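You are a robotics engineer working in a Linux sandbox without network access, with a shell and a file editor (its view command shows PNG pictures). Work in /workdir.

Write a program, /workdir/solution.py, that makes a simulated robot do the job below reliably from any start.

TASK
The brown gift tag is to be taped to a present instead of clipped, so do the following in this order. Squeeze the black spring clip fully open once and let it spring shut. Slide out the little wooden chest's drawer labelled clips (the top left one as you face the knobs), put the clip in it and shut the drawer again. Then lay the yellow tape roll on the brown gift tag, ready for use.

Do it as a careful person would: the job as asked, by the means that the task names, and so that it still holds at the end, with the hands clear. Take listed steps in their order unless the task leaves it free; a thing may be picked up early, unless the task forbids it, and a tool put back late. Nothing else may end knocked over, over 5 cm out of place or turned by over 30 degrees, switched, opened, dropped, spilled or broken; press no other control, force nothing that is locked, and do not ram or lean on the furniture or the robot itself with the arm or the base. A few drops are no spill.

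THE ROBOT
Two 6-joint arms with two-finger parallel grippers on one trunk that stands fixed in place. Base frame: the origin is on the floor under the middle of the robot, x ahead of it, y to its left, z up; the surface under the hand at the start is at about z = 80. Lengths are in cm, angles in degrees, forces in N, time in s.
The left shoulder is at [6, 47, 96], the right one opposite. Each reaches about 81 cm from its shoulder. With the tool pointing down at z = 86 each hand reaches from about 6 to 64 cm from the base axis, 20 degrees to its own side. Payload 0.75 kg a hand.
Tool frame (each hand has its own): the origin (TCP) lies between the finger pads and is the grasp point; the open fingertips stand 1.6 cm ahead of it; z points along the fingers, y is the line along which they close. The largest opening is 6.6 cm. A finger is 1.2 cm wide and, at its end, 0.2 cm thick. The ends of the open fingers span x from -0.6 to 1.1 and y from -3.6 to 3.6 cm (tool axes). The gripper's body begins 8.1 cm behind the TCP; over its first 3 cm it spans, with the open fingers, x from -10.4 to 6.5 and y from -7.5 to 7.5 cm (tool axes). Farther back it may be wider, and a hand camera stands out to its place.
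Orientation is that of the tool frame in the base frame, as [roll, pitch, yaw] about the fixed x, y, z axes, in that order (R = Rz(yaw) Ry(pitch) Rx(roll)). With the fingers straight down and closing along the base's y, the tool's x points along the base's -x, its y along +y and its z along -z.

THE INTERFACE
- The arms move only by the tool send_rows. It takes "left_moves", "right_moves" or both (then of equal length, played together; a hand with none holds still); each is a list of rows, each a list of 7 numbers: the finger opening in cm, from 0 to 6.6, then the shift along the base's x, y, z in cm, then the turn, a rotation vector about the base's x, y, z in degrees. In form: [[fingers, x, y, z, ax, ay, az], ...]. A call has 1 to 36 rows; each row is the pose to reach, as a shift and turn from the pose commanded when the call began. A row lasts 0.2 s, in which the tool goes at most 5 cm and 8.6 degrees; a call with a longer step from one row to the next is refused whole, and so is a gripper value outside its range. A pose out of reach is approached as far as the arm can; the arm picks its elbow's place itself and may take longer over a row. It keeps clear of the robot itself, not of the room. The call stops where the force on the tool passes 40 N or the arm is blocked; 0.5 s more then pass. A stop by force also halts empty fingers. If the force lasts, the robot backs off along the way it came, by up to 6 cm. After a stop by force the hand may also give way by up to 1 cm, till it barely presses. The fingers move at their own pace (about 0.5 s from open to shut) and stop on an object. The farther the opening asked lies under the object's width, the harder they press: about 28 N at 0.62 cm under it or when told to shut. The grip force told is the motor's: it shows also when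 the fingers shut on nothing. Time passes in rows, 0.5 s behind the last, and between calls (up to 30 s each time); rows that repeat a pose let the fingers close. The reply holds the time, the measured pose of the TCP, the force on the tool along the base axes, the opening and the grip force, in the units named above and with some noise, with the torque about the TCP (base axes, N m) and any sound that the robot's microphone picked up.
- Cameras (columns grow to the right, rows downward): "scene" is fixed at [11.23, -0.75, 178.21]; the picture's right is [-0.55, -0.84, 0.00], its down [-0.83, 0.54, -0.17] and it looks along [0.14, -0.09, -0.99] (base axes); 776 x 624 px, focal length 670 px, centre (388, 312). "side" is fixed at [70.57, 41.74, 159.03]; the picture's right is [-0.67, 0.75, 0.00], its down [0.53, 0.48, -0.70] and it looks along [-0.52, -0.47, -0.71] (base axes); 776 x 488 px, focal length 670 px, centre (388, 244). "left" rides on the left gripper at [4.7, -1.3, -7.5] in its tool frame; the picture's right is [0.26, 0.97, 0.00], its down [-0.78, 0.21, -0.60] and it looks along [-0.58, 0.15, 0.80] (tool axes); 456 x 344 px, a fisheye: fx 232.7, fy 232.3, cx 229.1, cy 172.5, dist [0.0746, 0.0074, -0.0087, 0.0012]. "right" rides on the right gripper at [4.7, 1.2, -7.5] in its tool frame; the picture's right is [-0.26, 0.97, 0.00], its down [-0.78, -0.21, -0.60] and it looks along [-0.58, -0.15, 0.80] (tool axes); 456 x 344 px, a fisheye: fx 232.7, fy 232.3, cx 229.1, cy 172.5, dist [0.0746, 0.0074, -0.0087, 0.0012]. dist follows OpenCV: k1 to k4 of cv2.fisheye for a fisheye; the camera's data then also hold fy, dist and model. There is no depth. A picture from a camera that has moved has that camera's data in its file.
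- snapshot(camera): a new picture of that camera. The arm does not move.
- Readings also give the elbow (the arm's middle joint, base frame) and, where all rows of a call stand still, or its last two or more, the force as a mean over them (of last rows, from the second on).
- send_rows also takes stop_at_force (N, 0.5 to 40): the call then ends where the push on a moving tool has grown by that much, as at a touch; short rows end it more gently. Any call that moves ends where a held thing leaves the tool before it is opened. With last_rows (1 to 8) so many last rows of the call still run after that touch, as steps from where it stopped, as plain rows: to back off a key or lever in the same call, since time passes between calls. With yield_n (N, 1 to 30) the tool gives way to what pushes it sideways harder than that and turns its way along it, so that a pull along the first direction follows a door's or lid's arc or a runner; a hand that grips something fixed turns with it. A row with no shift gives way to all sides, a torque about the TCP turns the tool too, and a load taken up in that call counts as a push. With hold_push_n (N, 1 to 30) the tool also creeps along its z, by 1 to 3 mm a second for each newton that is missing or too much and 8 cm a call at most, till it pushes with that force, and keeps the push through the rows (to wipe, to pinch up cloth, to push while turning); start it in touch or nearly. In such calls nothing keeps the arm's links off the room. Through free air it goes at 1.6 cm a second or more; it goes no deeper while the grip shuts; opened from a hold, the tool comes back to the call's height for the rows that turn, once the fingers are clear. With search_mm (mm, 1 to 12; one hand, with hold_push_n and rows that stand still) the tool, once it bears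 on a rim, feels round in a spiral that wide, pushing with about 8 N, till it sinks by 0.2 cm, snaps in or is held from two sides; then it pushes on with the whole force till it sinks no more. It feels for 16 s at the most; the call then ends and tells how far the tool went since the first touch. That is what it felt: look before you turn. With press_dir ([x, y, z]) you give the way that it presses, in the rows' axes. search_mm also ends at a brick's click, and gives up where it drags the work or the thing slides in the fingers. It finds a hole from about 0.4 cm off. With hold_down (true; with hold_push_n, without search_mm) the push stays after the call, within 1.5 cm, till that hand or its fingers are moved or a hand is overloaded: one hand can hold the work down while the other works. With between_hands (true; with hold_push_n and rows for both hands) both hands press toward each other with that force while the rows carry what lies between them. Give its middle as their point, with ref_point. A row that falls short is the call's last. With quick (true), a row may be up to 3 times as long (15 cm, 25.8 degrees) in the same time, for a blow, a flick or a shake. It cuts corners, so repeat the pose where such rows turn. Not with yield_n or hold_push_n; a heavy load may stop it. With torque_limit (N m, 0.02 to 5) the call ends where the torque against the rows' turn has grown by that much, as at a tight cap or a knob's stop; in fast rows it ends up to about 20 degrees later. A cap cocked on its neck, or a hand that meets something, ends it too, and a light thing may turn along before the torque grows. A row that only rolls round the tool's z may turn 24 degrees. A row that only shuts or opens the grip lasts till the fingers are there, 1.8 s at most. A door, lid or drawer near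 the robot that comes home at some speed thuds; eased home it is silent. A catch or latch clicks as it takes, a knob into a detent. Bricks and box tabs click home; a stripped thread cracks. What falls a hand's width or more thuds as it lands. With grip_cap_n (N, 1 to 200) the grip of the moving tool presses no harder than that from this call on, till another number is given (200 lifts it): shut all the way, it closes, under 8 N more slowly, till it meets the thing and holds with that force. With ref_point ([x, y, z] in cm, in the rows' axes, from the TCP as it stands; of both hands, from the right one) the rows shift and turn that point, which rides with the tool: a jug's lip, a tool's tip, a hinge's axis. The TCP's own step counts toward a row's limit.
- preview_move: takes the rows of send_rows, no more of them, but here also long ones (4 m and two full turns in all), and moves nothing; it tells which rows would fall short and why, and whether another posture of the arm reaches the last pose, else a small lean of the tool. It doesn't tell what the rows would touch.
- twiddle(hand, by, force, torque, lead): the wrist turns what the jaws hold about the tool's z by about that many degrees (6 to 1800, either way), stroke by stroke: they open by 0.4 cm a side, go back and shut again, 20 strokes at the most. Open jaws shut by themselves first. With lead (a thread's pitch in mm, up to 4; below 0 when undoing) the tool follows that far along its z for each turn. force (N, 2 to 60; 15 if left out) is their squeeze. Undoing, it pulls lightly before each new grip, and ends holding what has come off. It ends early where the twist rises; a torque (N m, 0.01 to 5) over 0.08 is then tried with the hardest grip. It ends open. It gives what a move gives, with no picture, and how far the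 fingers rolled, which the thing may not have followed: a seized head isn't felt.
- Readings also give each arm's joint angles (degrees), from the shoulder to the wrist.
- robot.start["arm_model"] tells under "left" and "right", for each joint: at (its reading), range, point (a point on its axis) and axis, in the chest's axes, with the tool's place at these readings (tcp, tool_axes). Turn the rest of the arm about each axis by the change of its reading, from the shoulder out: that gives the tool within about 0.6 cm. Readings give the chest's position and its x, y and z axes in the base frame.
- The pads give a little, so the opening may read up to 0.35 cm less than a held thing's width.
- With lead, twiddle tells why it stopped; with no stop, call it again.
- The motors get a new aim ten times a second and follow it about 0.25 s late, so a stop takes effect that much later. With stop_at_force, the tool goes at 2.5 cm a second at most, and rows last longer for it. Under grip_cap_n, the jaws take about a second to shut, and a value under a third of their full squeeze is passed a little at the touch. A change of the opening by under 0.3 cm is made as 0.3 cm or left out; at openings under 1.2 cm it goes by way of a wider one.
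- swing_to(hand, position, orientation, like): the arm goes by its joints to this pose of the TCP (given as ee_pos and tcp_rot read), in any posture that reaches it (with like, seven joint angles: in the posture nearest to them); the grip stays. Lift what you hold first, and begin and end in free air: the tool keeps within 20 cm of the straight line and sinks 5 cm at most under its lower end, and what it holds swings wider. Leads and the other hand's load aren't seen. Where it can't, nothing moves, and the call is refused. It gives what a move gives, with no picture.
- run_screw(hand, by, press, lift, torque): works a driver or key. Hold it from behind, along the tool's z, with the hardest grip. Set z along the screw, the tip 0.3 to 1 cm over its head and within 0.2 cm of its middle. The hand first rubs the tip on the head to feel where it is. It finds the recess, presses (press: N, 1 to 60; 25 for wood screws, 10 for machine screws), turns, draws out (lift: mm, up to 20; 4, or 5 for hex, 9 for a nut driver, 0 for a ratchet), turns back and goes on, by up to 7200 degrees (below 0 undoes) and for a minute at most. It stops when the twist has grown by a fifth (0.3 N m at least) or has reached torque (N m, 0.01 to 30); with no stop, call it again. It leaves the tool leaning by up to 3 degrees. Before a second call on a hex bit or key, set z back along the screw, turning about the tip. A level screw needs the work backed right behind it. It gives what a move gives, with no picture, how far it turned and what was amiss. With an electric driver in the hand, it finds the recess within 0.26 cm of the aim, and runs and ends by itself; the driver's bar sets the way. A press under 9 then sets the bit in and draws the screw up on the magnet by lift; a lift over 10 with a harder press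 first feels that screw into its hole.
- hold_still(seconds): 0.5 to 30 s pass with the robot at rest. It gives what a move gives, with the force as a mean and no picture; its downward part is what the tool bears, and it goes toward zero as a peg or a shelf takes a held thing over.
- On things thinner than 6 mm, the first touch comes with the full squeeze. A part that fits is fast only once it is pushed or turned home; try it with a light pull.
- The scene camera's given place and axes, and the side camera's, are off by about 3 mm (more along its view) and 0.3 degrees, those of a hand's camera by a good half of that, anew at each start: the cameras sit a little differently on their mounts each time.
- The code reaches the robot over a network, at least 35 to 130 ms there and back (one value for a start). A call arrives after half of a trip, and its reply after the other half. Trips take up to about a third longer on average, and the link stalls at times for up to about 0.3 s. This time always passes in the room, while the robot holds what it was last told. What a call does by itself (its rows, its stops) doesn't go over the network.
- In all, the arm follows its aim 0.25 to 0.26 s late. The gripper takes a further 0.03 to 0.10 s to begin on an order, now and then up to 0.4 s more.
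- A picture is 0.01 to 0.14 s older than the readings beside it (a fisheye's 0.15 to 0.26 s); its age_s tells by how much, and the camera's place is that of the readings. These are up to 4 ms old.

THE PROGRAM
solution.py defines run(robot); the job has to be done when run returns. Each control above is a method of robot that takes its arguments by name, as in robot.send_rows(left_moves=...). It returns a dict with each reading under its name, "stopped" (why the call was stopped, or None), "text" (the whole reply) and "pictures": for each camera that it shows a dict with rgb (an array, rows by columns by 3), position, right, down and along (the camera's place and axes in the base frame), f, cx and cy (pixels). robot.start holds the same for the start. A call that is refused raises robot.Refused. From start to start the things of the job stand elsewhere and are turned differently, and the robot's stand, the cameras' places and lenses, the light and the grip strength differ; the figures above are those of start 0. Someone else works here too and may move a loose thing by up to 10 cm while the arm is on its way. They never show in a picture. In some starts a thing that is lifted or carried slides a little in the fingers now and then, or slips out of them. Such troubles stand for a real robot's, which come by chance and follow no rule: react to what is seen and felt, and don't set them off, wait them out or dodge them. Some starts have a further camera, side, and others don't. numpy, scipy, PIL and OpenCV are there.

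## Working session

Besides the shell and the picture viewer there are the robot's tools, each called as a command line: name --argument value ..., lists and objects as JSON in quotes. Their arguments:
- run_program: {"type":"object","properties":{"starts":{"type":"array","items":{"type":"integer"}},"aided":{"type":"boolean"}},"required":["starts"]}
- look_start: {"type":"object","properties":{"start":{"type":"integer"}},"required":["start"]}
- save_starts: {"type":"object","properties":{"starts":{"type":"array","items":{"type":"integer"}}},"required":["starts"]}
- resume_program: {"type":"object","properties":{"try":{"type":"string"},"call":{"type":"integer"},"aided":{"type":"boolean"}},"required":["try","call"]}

Start 0 reads:
t: 0.0
left_ee_pos: [26.37, 12.24, 114.32]
left_tcp_rot: [179.5, -0.3, 179.9]
left_contact_force: [0.0, 0.2, 0.1]
left_wrist_torque: [0.04, -0.06, 0.01]
left_opening: 6.6
left_grasp_force: 0.1
left_joint angles: [59.6, 12.5, 0.0, 57.4, 0.0, 110.7, 59.5]
left_elbow: [12.22, 36.39, 124.0]
right_ee_pos: [27.29, -9.83, 114.24]
right_tcp_rot: [-179.4, -0.4, -179.9]
right_contact_force: [-0.3, -0.2, -0.7]
right_wrist_torque: [-0.02, -0.03, -0.02]
right_opening: 6.6
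right_grasp_force: 0.1
right_joint angles: [60.2, 19.3, 0.0, 47.4, 0.1, 114.1, 60.1]
right_elbow: [13.7, -33.5, 122.32]
chest position: [-0.01, 0.01, 96.01]
chest axes: [[1.0, 0.0, 0.0], [0.0, 1.0, 0.0], [0.0, 0.0, 1.0]]
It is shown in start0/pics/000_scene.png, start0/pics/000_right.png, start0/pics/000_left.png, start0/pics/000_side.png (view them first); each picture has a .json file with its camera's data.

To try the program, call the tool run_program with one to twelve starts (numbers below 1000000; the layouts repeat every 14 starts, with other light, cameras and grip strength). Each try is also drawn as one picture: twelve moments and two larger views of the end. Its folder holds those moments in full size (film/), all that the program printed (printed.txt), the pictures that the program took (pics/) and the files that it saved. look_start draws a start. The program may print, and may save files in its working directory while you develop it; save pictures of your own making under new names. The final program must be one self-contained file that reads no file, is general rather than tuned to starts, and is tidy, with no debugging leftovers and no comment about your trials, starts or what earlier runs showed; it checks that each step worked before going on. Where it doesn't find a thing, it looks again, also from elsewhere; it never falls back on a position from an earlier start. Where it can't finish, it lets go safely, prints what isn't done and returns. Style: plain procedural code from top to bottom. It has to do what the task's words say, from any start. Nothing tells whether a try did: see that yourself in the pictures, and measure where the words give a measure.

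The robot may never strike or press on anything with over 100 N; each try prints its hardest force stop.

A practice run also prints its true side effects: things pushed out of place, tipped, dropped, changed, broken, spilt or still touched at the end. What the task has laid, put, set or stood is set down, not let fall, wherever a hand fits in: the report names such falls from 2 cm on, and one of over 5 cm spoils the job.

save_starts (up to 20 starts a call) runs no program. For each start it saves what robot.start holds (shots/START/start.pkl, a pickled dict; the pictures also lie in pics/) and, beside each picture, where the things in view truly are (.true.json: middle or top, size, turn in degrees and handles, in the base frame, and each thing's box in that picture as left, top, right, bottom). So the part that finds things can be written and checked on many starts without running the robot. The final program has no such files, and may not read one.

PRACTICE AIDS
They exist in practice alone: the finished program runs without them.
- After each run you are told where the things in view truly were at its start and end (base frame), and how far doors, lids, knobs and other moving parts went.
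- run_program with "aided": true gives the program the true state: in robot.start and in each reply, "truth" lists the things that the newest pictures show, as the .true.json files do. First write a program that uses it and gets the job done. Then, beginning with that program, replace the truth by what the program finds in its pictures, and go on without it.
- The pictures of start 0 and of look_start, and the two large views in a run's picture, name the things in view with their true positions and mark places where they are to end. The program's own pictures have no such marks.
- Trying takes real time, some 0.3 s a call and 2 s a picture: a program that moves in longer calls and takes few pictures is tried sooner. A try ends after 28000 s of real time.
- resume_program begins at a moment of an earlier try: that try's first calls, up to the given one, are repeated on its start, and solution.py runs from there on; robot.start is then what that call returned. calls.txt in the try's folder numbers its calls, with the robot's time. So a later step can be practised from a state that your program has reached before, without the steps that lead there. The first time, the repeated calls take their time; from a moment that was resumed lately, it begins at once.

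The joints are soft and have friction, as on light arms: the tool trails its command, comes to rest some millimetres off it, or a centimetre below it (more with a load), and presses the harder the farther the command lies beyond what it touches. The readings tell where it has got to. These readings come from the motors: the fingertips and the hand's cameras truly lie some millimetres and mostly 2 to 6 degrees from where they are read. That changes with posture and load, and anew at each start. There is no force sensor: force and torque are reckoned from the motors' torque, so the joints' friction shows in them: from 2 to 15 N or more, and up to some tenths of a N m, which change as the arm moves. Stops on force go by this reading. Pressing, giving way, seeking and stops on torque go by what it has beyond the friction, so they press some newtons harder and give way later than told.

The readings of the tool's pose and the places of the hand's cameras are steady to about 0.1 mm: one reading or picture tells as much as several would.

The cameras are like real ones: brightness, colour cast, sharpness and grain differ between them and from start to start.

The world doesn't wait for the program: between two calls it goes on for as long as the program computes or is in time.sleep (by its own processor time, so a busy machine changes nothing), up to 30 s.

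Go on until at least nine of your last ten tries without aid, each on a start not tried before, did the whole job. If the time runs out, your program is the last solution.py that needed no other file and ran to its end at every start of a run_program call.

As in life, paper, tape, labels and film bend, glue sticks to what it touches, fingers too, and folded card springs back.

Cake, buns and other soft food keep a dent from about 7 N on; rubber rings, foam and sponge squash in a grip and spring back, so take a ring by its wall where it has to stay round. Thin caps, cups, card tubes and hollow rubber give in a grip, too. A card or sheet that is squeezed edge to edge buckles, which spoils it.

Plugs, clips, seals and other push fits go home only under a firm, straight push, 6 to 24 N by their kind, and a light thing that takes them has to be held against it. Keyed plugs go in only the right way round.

```bash
cd /workdir; ls -laR . | head -50; for f in start0/pics/*.json; do echo $f; cat $f; echo; done; nproc; free -g; python3 -c "import cv2, scipy, numpy; print(cv2.__version__, scipy.__version__, numpy.__version__)"; pip list 2>/dev/null
```

```text
.:
total 16
drwxr-xr-x  4 agent agent 4096 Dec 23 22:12 .
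drwxr-xr-x 22 root  root  4096 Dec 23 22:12 ..
drwxr-xr-x  2 agent agent 4096 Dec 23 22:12 pics
drwxr-xr-x  3 agent agent 4096 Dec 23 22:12 start0

./pics:
total 8
drwxr-xr-x 2 agent agent 4096 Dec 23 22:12 .
drwxr-xr-x 4 agent agent 4096 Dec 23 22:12 ..

./start0:
total 12
drwxr-xr-x 3 agent agent 4096 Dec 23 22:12 .
drwxr-xr-x 4 agent agent 4096 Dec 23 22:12 ..
drwxr-xr-x 2 agent agent 4096 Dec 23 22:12 pics

./start0/pics:
total 1572
drwxr-xr-x 2 agent agent   4096 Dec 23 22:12 .
drwxr-xr-x 3 agent agent   4096 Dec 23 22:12 ..
-rw-r--r-- 1 agent agent    270 Jan  1  1970 000_left.json
-rw-r--r-- 1 agent agent 207558 Jan  1  1970 000_left.png
-rw-r--r-- 1 agent agent    270 Jan  1  1970 000_right.json
-rw-r--r-- 1 agent agent 224283 Jan  1  1970 000_right.png
-rw-r--r-- 1 agent agent    196 Jan  1  1970 000_scene.json
-rw-r--r-- 1 agent agent 654235 Jan  1  1970 000_scene.png
-rw-r--r-- 1 agent agent    196 Jan  1  1970 000_side.json
-rw-r--r-- 1 agent agent 494586 Jan  1  1970 000_side.png
start0/pics/000_left.json
{"position": [21.69, 10.9, 121.76], "right": [-0.2537, 0.9672, 0.0107], "down": [0.779, 0.1977, 0.5949], "along": [0.5734, 0.1593, -0.8037], "f": 232.7, "cx": 229.1, "cy": 172.5, "fy": 232.3, "dist": [0.0746, 0.0074, -0.0087, 0.0012], "model": "fisheye", "age_s": 0.213}
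start0/pics/000_right.json
{"position": [22.6, -8.49, 121.8], "right": [0.255, 0.9669, -0.0118], "down": [0.7795, -0.1983, 0.5942], "along": [0.5722, -0.1606, -0.8042], "f": 232.7, "cx": 229.1, "cy": 172.5, "fy": 232.3, "dist": [0.0746, 0.0074, -0.0087, 0.0012], "model": "fisheye", "age_s": 0.24}
start0/pics/000_scene.json
{"position": [11.23, -0.75, 178.21], "right": [-0.5464, -0.8375, 0.0], "down": [-0.8256, 0.5386, -0.1684], "along": [0.1411, -0.092, -0.9857], "f": 670.3, "cx": 388.0, "cy": 312.0, "age_s": 0.048}
start0/pics/000_side.json
{"position": [70.57, 41.74, 159.03], "right": [-0.6669, 0.7452, 0.0], "down": [0.5322, 0.4763, -0.6999], "along": [-0.5216, -0.4667, -0.7142], "f": 670.4, "cx": 388.0, "cy": 244.0, "age_s": 0.033}
2
               total        used        free      shared  buff/cache   available
Mem:               3           0           3           0           0           3
Swap:              0           0           0
4.12.0 1.16.1 2.3.5
```

View /workdir/start0/pics/000_scene.png

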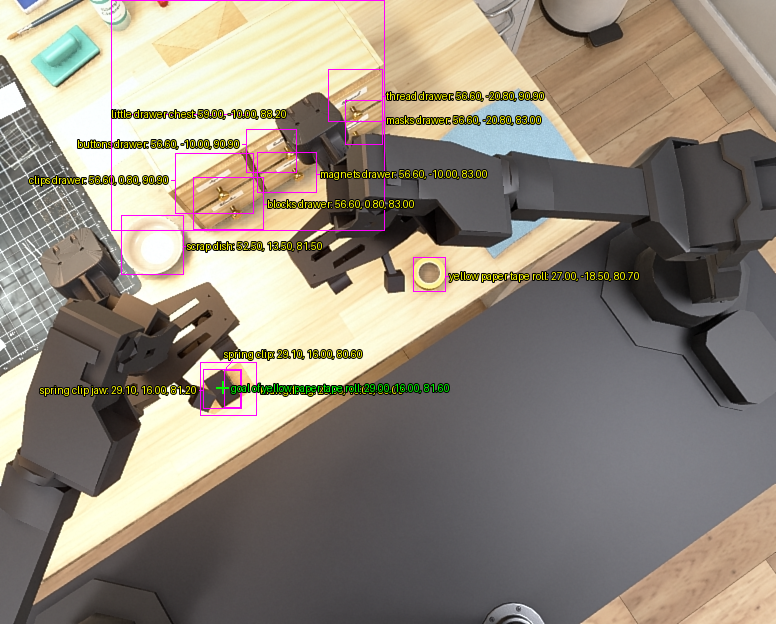

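View /workdir/start0/pics/000_side.png

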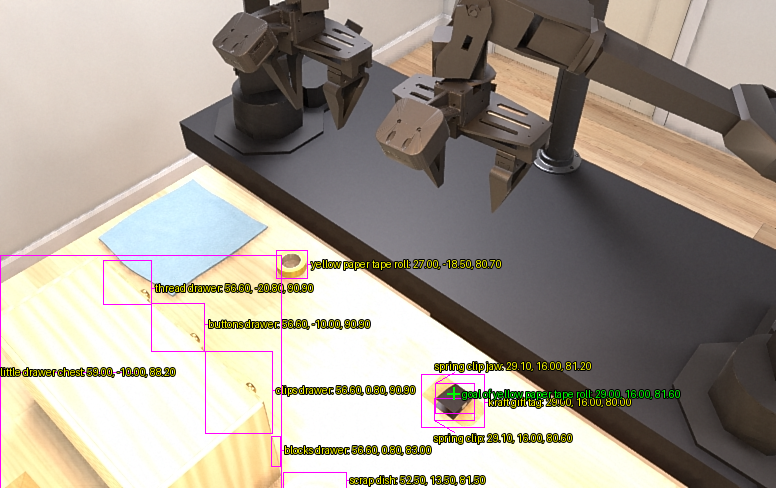

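View /workdir/start0/pics/000_left.png

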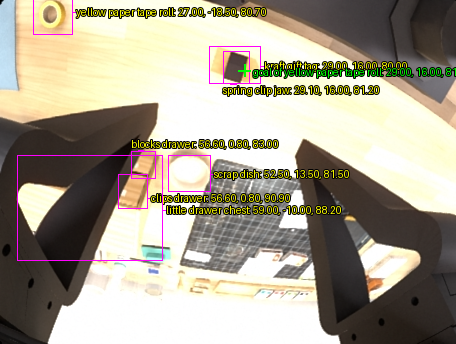

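View /workdir/start0/pics/000_right.png

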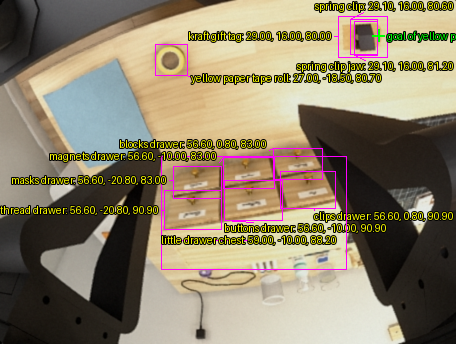

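save_starts --starts '[0,1,2,3,4,5,6,7,8,9,10,11,12,13,14,15,16,17,18,19]'

```text
shots/0: start.pkl, pics/000_scene.true.json, pics/000_right.true.json, pics/000_left.true.json, pics/000_side.true.json
shots/1: start.pkl, pics/000_scene.true.json, pics/000_right.true.json, pics/000_left.true.json, pics/000_side.true.json
shots/2: start.pkl, pics/000_scene.true.json, pics/000_right.true.json, pics/000_left.true.json, pics/000_side.true.json
shots/3: start.pkl, pics/000_scene.true.json, pics/000_right.true.json, pics/000_left.true.json, pics/000_side.true.json
shots/4: start.pkl, pics/000_scene.true.json, pics/000_right.true.json, pics/000_left.true.json, pics/000_side.true.json
shots/5: start.pkl, pics/000_scene.true.json, pics/000_right.true.json, pics/000_left.true.json, pics/000_side.true.json
shots/6: start.pkl, pics/000_scene.true.json, pics/000_right.true.json, pics/000_left.true.json, pics/000_side.true.json
shots/7: start.pkl, pics/000_scene.true.json, pics/000_right.true.json, pics/000_left.true.json, pics/000_side.true.json
shots/8: start.pkl, pics/000_scene.true.json, pics/000_right.true.json, pics/000_left.true.json, pics/000_side.true.json
shots/9: start.pkl, pics/000_scene.true.json, pics/000_right.true.json, pics/000_left.true.json, pics/000_side.true.json
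shots/10: start.pkl, pics/000_scene.true.json, pics/000_right.true.json, pics/000_left.true.json, pics/000_side.true.json
shots/11: start.pkl, pics/000_scene.true.json, pics/000_right.true.json, pics/000_left.true.json, pics/000_side.true.json
shots/12: start.pkl, pics/000_scene.true.json, pics/000_right.true.json, pics/000_left.true.json, pics/000_side.true.json
shots/13: start.pkl, pics/000_scene.true.json, pics/000_right.true.json, pics/000_left.true.json, pics/000_side.true.json
shots/14: start.pkl, pics/000_scene.true.json, pics/000_right.true.json, pics/000_left.true.json, pics/000_side.true.json
shots/15: start.pkl, pics/000_scene.true.json, pics/000_right.true.json, pics/000_left.true.json, pics/000_side.true.json
shots/16: start.pkl, pics/000_scene.true.json, pics/000_right.true.json, pics/000_left.true.json, pics/000_side.true.json
shots/17: start.pkl, pics/000_scene.true.json, pics/000_right.true.json, pics/000_left.true.json, pics/000_side.true.json
shots/18: start.pkl, pics/000_scene.true.json, pics/000_right.true.json, pics/000_left.true.json, pics/000_side.true.json
shots/19: start.pkl, pics/000_scene.true.json, pics/000_right.true.json, pics/000_left.true.json, pics/000_side.true.json
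```

```bash
cd /workdir; ls -la shots/0 shots/0/pics; cat shots/0/pics/000_scene.true.json; echo; python3 -c "
import pickle
s=pickle.load(open('shots/0/start.pkl','rb'))
for k,v in s.items():
    if k=='pictures':
        for c,p in v.items(): print(c,{a:(b.shape if a=='rgb' else b) for a,b in p.items()})
    else: print(k,v)
"
```

```text
shots/0:
total 3468
drwxr-xr-x  3 agent agent    4096 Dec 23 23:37 .
drwxr-xr-x 22 agent agent    4096 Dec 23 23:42 ..
drwxr-xr-x  2 agent agent    4096 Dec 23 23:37 pics
-rw-r--r--  1 agent agent 3535133 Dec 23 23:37 start.pkl

shots/0/pics:
total 1584
drwxr-xr-x 2 agent agent   4096 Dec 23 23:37 .
drwxr-xr-x 3 agent agent   4096 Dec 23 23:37 ..
-rw-r--r-- 1 agent agent    270 Jan  1  1970 000_left.json
-rw-r--r-- 1 agent agent 203163 Jan  1  1970 000_left.png
-rw-r--r-- 1 agent agent   2124 Jan  1  1970 000_left.true.json
-rw-r--r-- 1 agent agent    270 Jan  1  1970 000_right.json
-rw-r--r-- 1 agent agent 208667 Jan  1  1970 000_right.png
-rw-r--r-- 1 agent agent   2241 Jan  1  1970 000_right.true.json
-rw-r--r-- 1 agent agent    196 Jan  1  1970 000_scene.json
-rw-r--r-- 1 agent agent 659829 Jan  1  1970 000_scene.png
-rw-r--r-- 1 agent agent   2275 Jan  1  1970 000_scene.true.json
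-rw-r--r-- 1 agent agent    196 Jan  1  1970 000_side.json
-rw-r--r-- 1 agent agent 500461 Jan  1  1970 000_side.png
-rw-r--r-- 1 agent agent   2218 Jan  1  1970 000_side.true.json
{"time_s": 0.0, "things": [{"name": "spring clip jaw", "centre": [29.1, 16.0, 81.2], "moves": "turns", "axis": [0.0, 1.0, 0.0], "pivot": [29.0, 16.0, 80.7], "now": -0.0, "shut_open": [0.0, 28.0], "box": [203, 369, 241, 408]}, {"name": "clips drawer", "centre": [56.6, 0.8, 90.9], "handles": [[49.5, 0.8, 91.2]], "moves": "slides", "axis": [-1.0, 0.0, 0.0], "now": 0.0, "shut_open": [0.0, 10.5], "box": [175, 153, 253, 213]}, {"name": "spring clip", "centre": [29.1, 16.0, 80.6], "size": [3.2, 4.6, 1.1], "yaw": -90.0, "tilt": 0, "foot_top_z": [80.0, 81.2], "box": [224, 370, 240, 407]}, {"name": "yellow paper tape roll", "centre": [27.0, -18.5, 80.7], "size": [4.8, 4.8, 1.5], "yaw": -54.0, "tilt": 0, "foot_top_z": [80.0, 81.5], "box": [413, 257, 445, 291]}, {"name": "kraft gift tag", "centre": [29.0, 16.0, 80.0], "size": [8.0, 4.6, 0.0], "yaw": -90.0, "tilt": 0, "foot_top_z": [80.0, 80.0], "box": [200, 362, 256, 415]}, {"name": "buttons drawer", "centre": [56.6, -10.0, 90.9], "handles": [[49.5, -10.0, 91.2]], "moves": "slides", "axis": [-1.0, 0.0, 0.0], "now": 0.0, "shut_open": [0.0, 10.5], "box": [246, 129, 296, 172]}, {"name": "thread drawer", "centre": [56.6, -20.8, 90.9], "handles": [[49.5, -20.8, 91.2]], "moves": "slides", "axis": [-1.0, 0.0, 0.0], "now": 0.0, "shut_open": [0.0, 10.5], "box": [328, 69, 382, 121]}, {"name": "scrap dish", "centre": [52.5, 13.5, 81.5], "size": [9.0, 8.8, 3.1], "yaw": -90.0, "tilt": 0, "foot_top_z": [80.0, 83.1], "box": [121, 215, 183, 274]}, {"name": "little drawer chest", "centre": [59.0, -10.0, 88.2], "size": [33.0, 15.0, 16.5], "yaw": -90.0, "tilt": 0, "foot_top_z":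 [80.0, 96.5], "box": [111, 0, 384, 230]}, {"name": "magnets drawer", "centre": [56.6, -10.0, 83.0], "handles": [[49.5, -10.0, 83.3]], "moves": "slides", "axis": [-1.0, 0.0, 0.0], "now": 0.0, "shut_open": [0.0, 10.5], "box": [257, 152, 316, 192]}, {"name": "blocks drawer", "centre": [56.6, 0.8, 83.0], "handles": [[49.5, 0.8, 83.3]], "moves": "slides", "axis": [-1.0, 0.0, 0.0], "now": 0.0, "shut_open": [0.0, 10.5], "box": [193, 177, 263, 229]}, {"name": "masks drawer", "centre": [56.6, -20.8, 83.0], "handles": [[49.5, -20.8, 83.3]], "moves": "slides", "axis": [-1.0, 0.0, 0.0], "now": 0.0, "shut_open": [0.0, 10.5], "box": [345, 100, 382, 144]}]}
stopped None
text t: 0.0
left_ee_pos: [26.37, 12.24, 114.32]
left_tcp_rot: [179.5, -0.3, 179.9]
left_contact_force: [0.0, 0.2, 0.1]
left_wrist_torque: [0.04, -0.06, 0.01]
left_opening: 6.6
left_grasp_force: 0.1
left_joint angles: [59.6, 12.5, 0.0, 57.4, 0.0, 110.7, 59.5]
left_elbow: [12.22, 36.39, 124.0]
right_ee_pos: [27.29, -9.83, 114.24]
right_tcp_rot: [-179.4, -0.4, -179.9]
right_contact_force: [-0.3, -0.2, -0.7]
right_wrist_torque: [-0.02, -0.03, -0.02]
right_opening: 6.6
right_grasp_force: 0.1
right_joint angles: [60.2, 19.3, 0.0, 47.4, 0.1, 114.1, 60.1]
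right_elbow: [13.7, -33.5, 122.32]
chest position: [-0.01, 0.01, 96.01]
chest axes: [[1.0, 0.0, 0.0], [0.0, 1.0, 0.0], [0.0, 0.0, 1.0]]
t 0.0
left_ee_pos [26.37, 12.24, 114.32]
left_tcp_rot [179.5, -0.3, 179.9]
left_contact_force [0.0, 0.2, 0.1]
left_wrist_torque [0.04, -0.06, 0.01]
left_opening 6.6
left_grasp_force 0.1
left_joint angles [59.6, 12.5, 0.0, 57.4, 0.0, 110.7, 59.5]
left_elbow [12.22, 36.39, 124.0]
right_ee_pos [27.29, -9.83, 114.24]
right_tcp_rot [-179.4, -0.4, -179.9]
right_contact_force [-0.3, -0.2, -0.7]
right_wrist_torque [-0.02, -0.03, -0.02]
right_opening 6.6
right_grasp_force 0.1
right_joint angles [60.2, 19.3, 0.0, 47.4, 0.1, 114.1, 60.1]
right_elbow [13.7, -33.5, 122.32]
chest position [-0.01, 0.01, 96.01]
chest axes [[1.0, 0.0, 0.0], [0.0, 1.0, 0.0], [0.0, 0.0, 1.0]]
scene {'position': array([ 11.23,  -0.75, 178.21]), 'right': array([-0.5464, -0.8375,  0.    ]), 'down': array([-0.8256,  0.5386, -0.1684]), 'along': array([ 0.1411, -0.092 , -0.9857]), 'f': 670.3, 'cx': 388.0, 'cy': 312.0, 'age_s': 0.048, 'rgb': (624, 776, 3)}
right {'position': array([ 22.6 ,  -8.49, 121.8 ]), 'right': array([ 0.255 ,  0.9669, -0.0118]), 'down': array([ 0.7795, -0.1983,  0.5942]), 'along': array([ 0.5722, -0.1606, -0.8042]), 'f': 232.7, 'cx': 229.1, 'cy': 172.5, 'fy': 232.3, 'dist': array([ 0.0746,  0.0074, -0.0087,  0.0012]), 'model': 'fisheye', 'age_s': 0.24, 'rgb': (344, 456, 3)}
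left {'position': array([ 21.69,  10.9 , 121.76]), 'right': array([-0.2537,  0.9672,  0.0107]), 'down': array([0.779 , 0.1977, 0.5949]), 'along': array([ 0.5734,  0.1593, -0.8037]), 'f': 232.7, 'cx': 229.1, 'cy': 172.5, 'fy': 232.3, 'dist': array([ 0.0746,  0.0074, -0.0087,  0.0012]), 'model': 'fisheye', 'age_s': 0.213, 'rgb': (344, 456, 3)}
side {'position': array([ 70.57,  41.74, 159.03]), 'right': array([-0.6669,  0.7452,  0.    ]), 'down': array([ 0.5322,  0.4763, -0.6999]), 'along': array([-0.5216, -0.4667, -0.7142]), 'f': 670.4, 'cx': 388.0, 'cy': 244.0, 'age_s': 0.033, 'rgb': (488, 776, 3)}
arm_model {'left': {'at': [59.63, 12.53, 0.0, 57.39, 0.03, 110.73, 59.51], 'range': [[-175.0, 175.0], [-104.0, 70.0], [0.0, 0.0], [2.0, 178.0], [-175.0, 175.0], [-105.0, 126.0], [-175.0, 175.0]], 'point': [[6.0, 47.0, -4.8], [6.0, 47.0, 0.0], [6.0, 47.0, 0.0], [12.23, 36.37, 27.99], [21.72, 20.16, 34.86], [26.47, 12.06, 38.29], [26.41, 12.16, 27.82]], 'axis': [[0.0, 0.0, -1.0], [0.8628, 0.5055, 0.0], [0.0, 0.0, 0.0], [0.8628, 0.5055, 0.0], [-0.4748, 0.8104, -0.3434], [0.8629, 0.5053, -0.0005], [0.0062, -0.0095, 0.9999]], 'slides': [False, False, False, False, False, False, False], 'tcp': [26.36, 12.25, 18.32], 'tool_axes': [[-1.0, 0.0016, 0.0054], [0.0016, 1.0, 0.0094], [-0.0054, 0.0095, -0.9999]]}, 'right': {'at': [60.19, 19.31, 0.0, 47.37, 0.06, 114.07, 60.06], 'range': [[-175.0, 175.0], [-104.0, 70.0], [0.0, 0.0], [2.0, 178.0], [-175.0, 175.0], [-105.0, 126.0], [-175.0, 175.0]], 'point': [[6.0, -47.0, -4.81], [6.0, -47.0, 0.0], [6.0, -47.0, 0.0], [13.73, -33.52, 26.34], [22.86, -17.58, 34.26], [27.42, -9.61, 38.22], [27.35, -9.73, 27.75]], 'axis': [[0.0, 0.0, 1.0], [-0.8676, 0.4972, 0.0], [0.0, 0.0, 0.0], [-0.8676, 0.4972, 0.0], [0.4566, 0.7968, 0.3959], [-0.8679, 0.4968, 0.0009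], [-0.0073, -0.0109, -0.9999]], 'slides': [False, False, False, False, False, False, False], 'tcp': [27.28, -9.83, 18.25], 'tool_axes': [[-1.0, -0.0018, 0.0065], [-0.0019, 0.9999, -0.0109], [-0.0065, -0.0109, -0.9999]]}}
```

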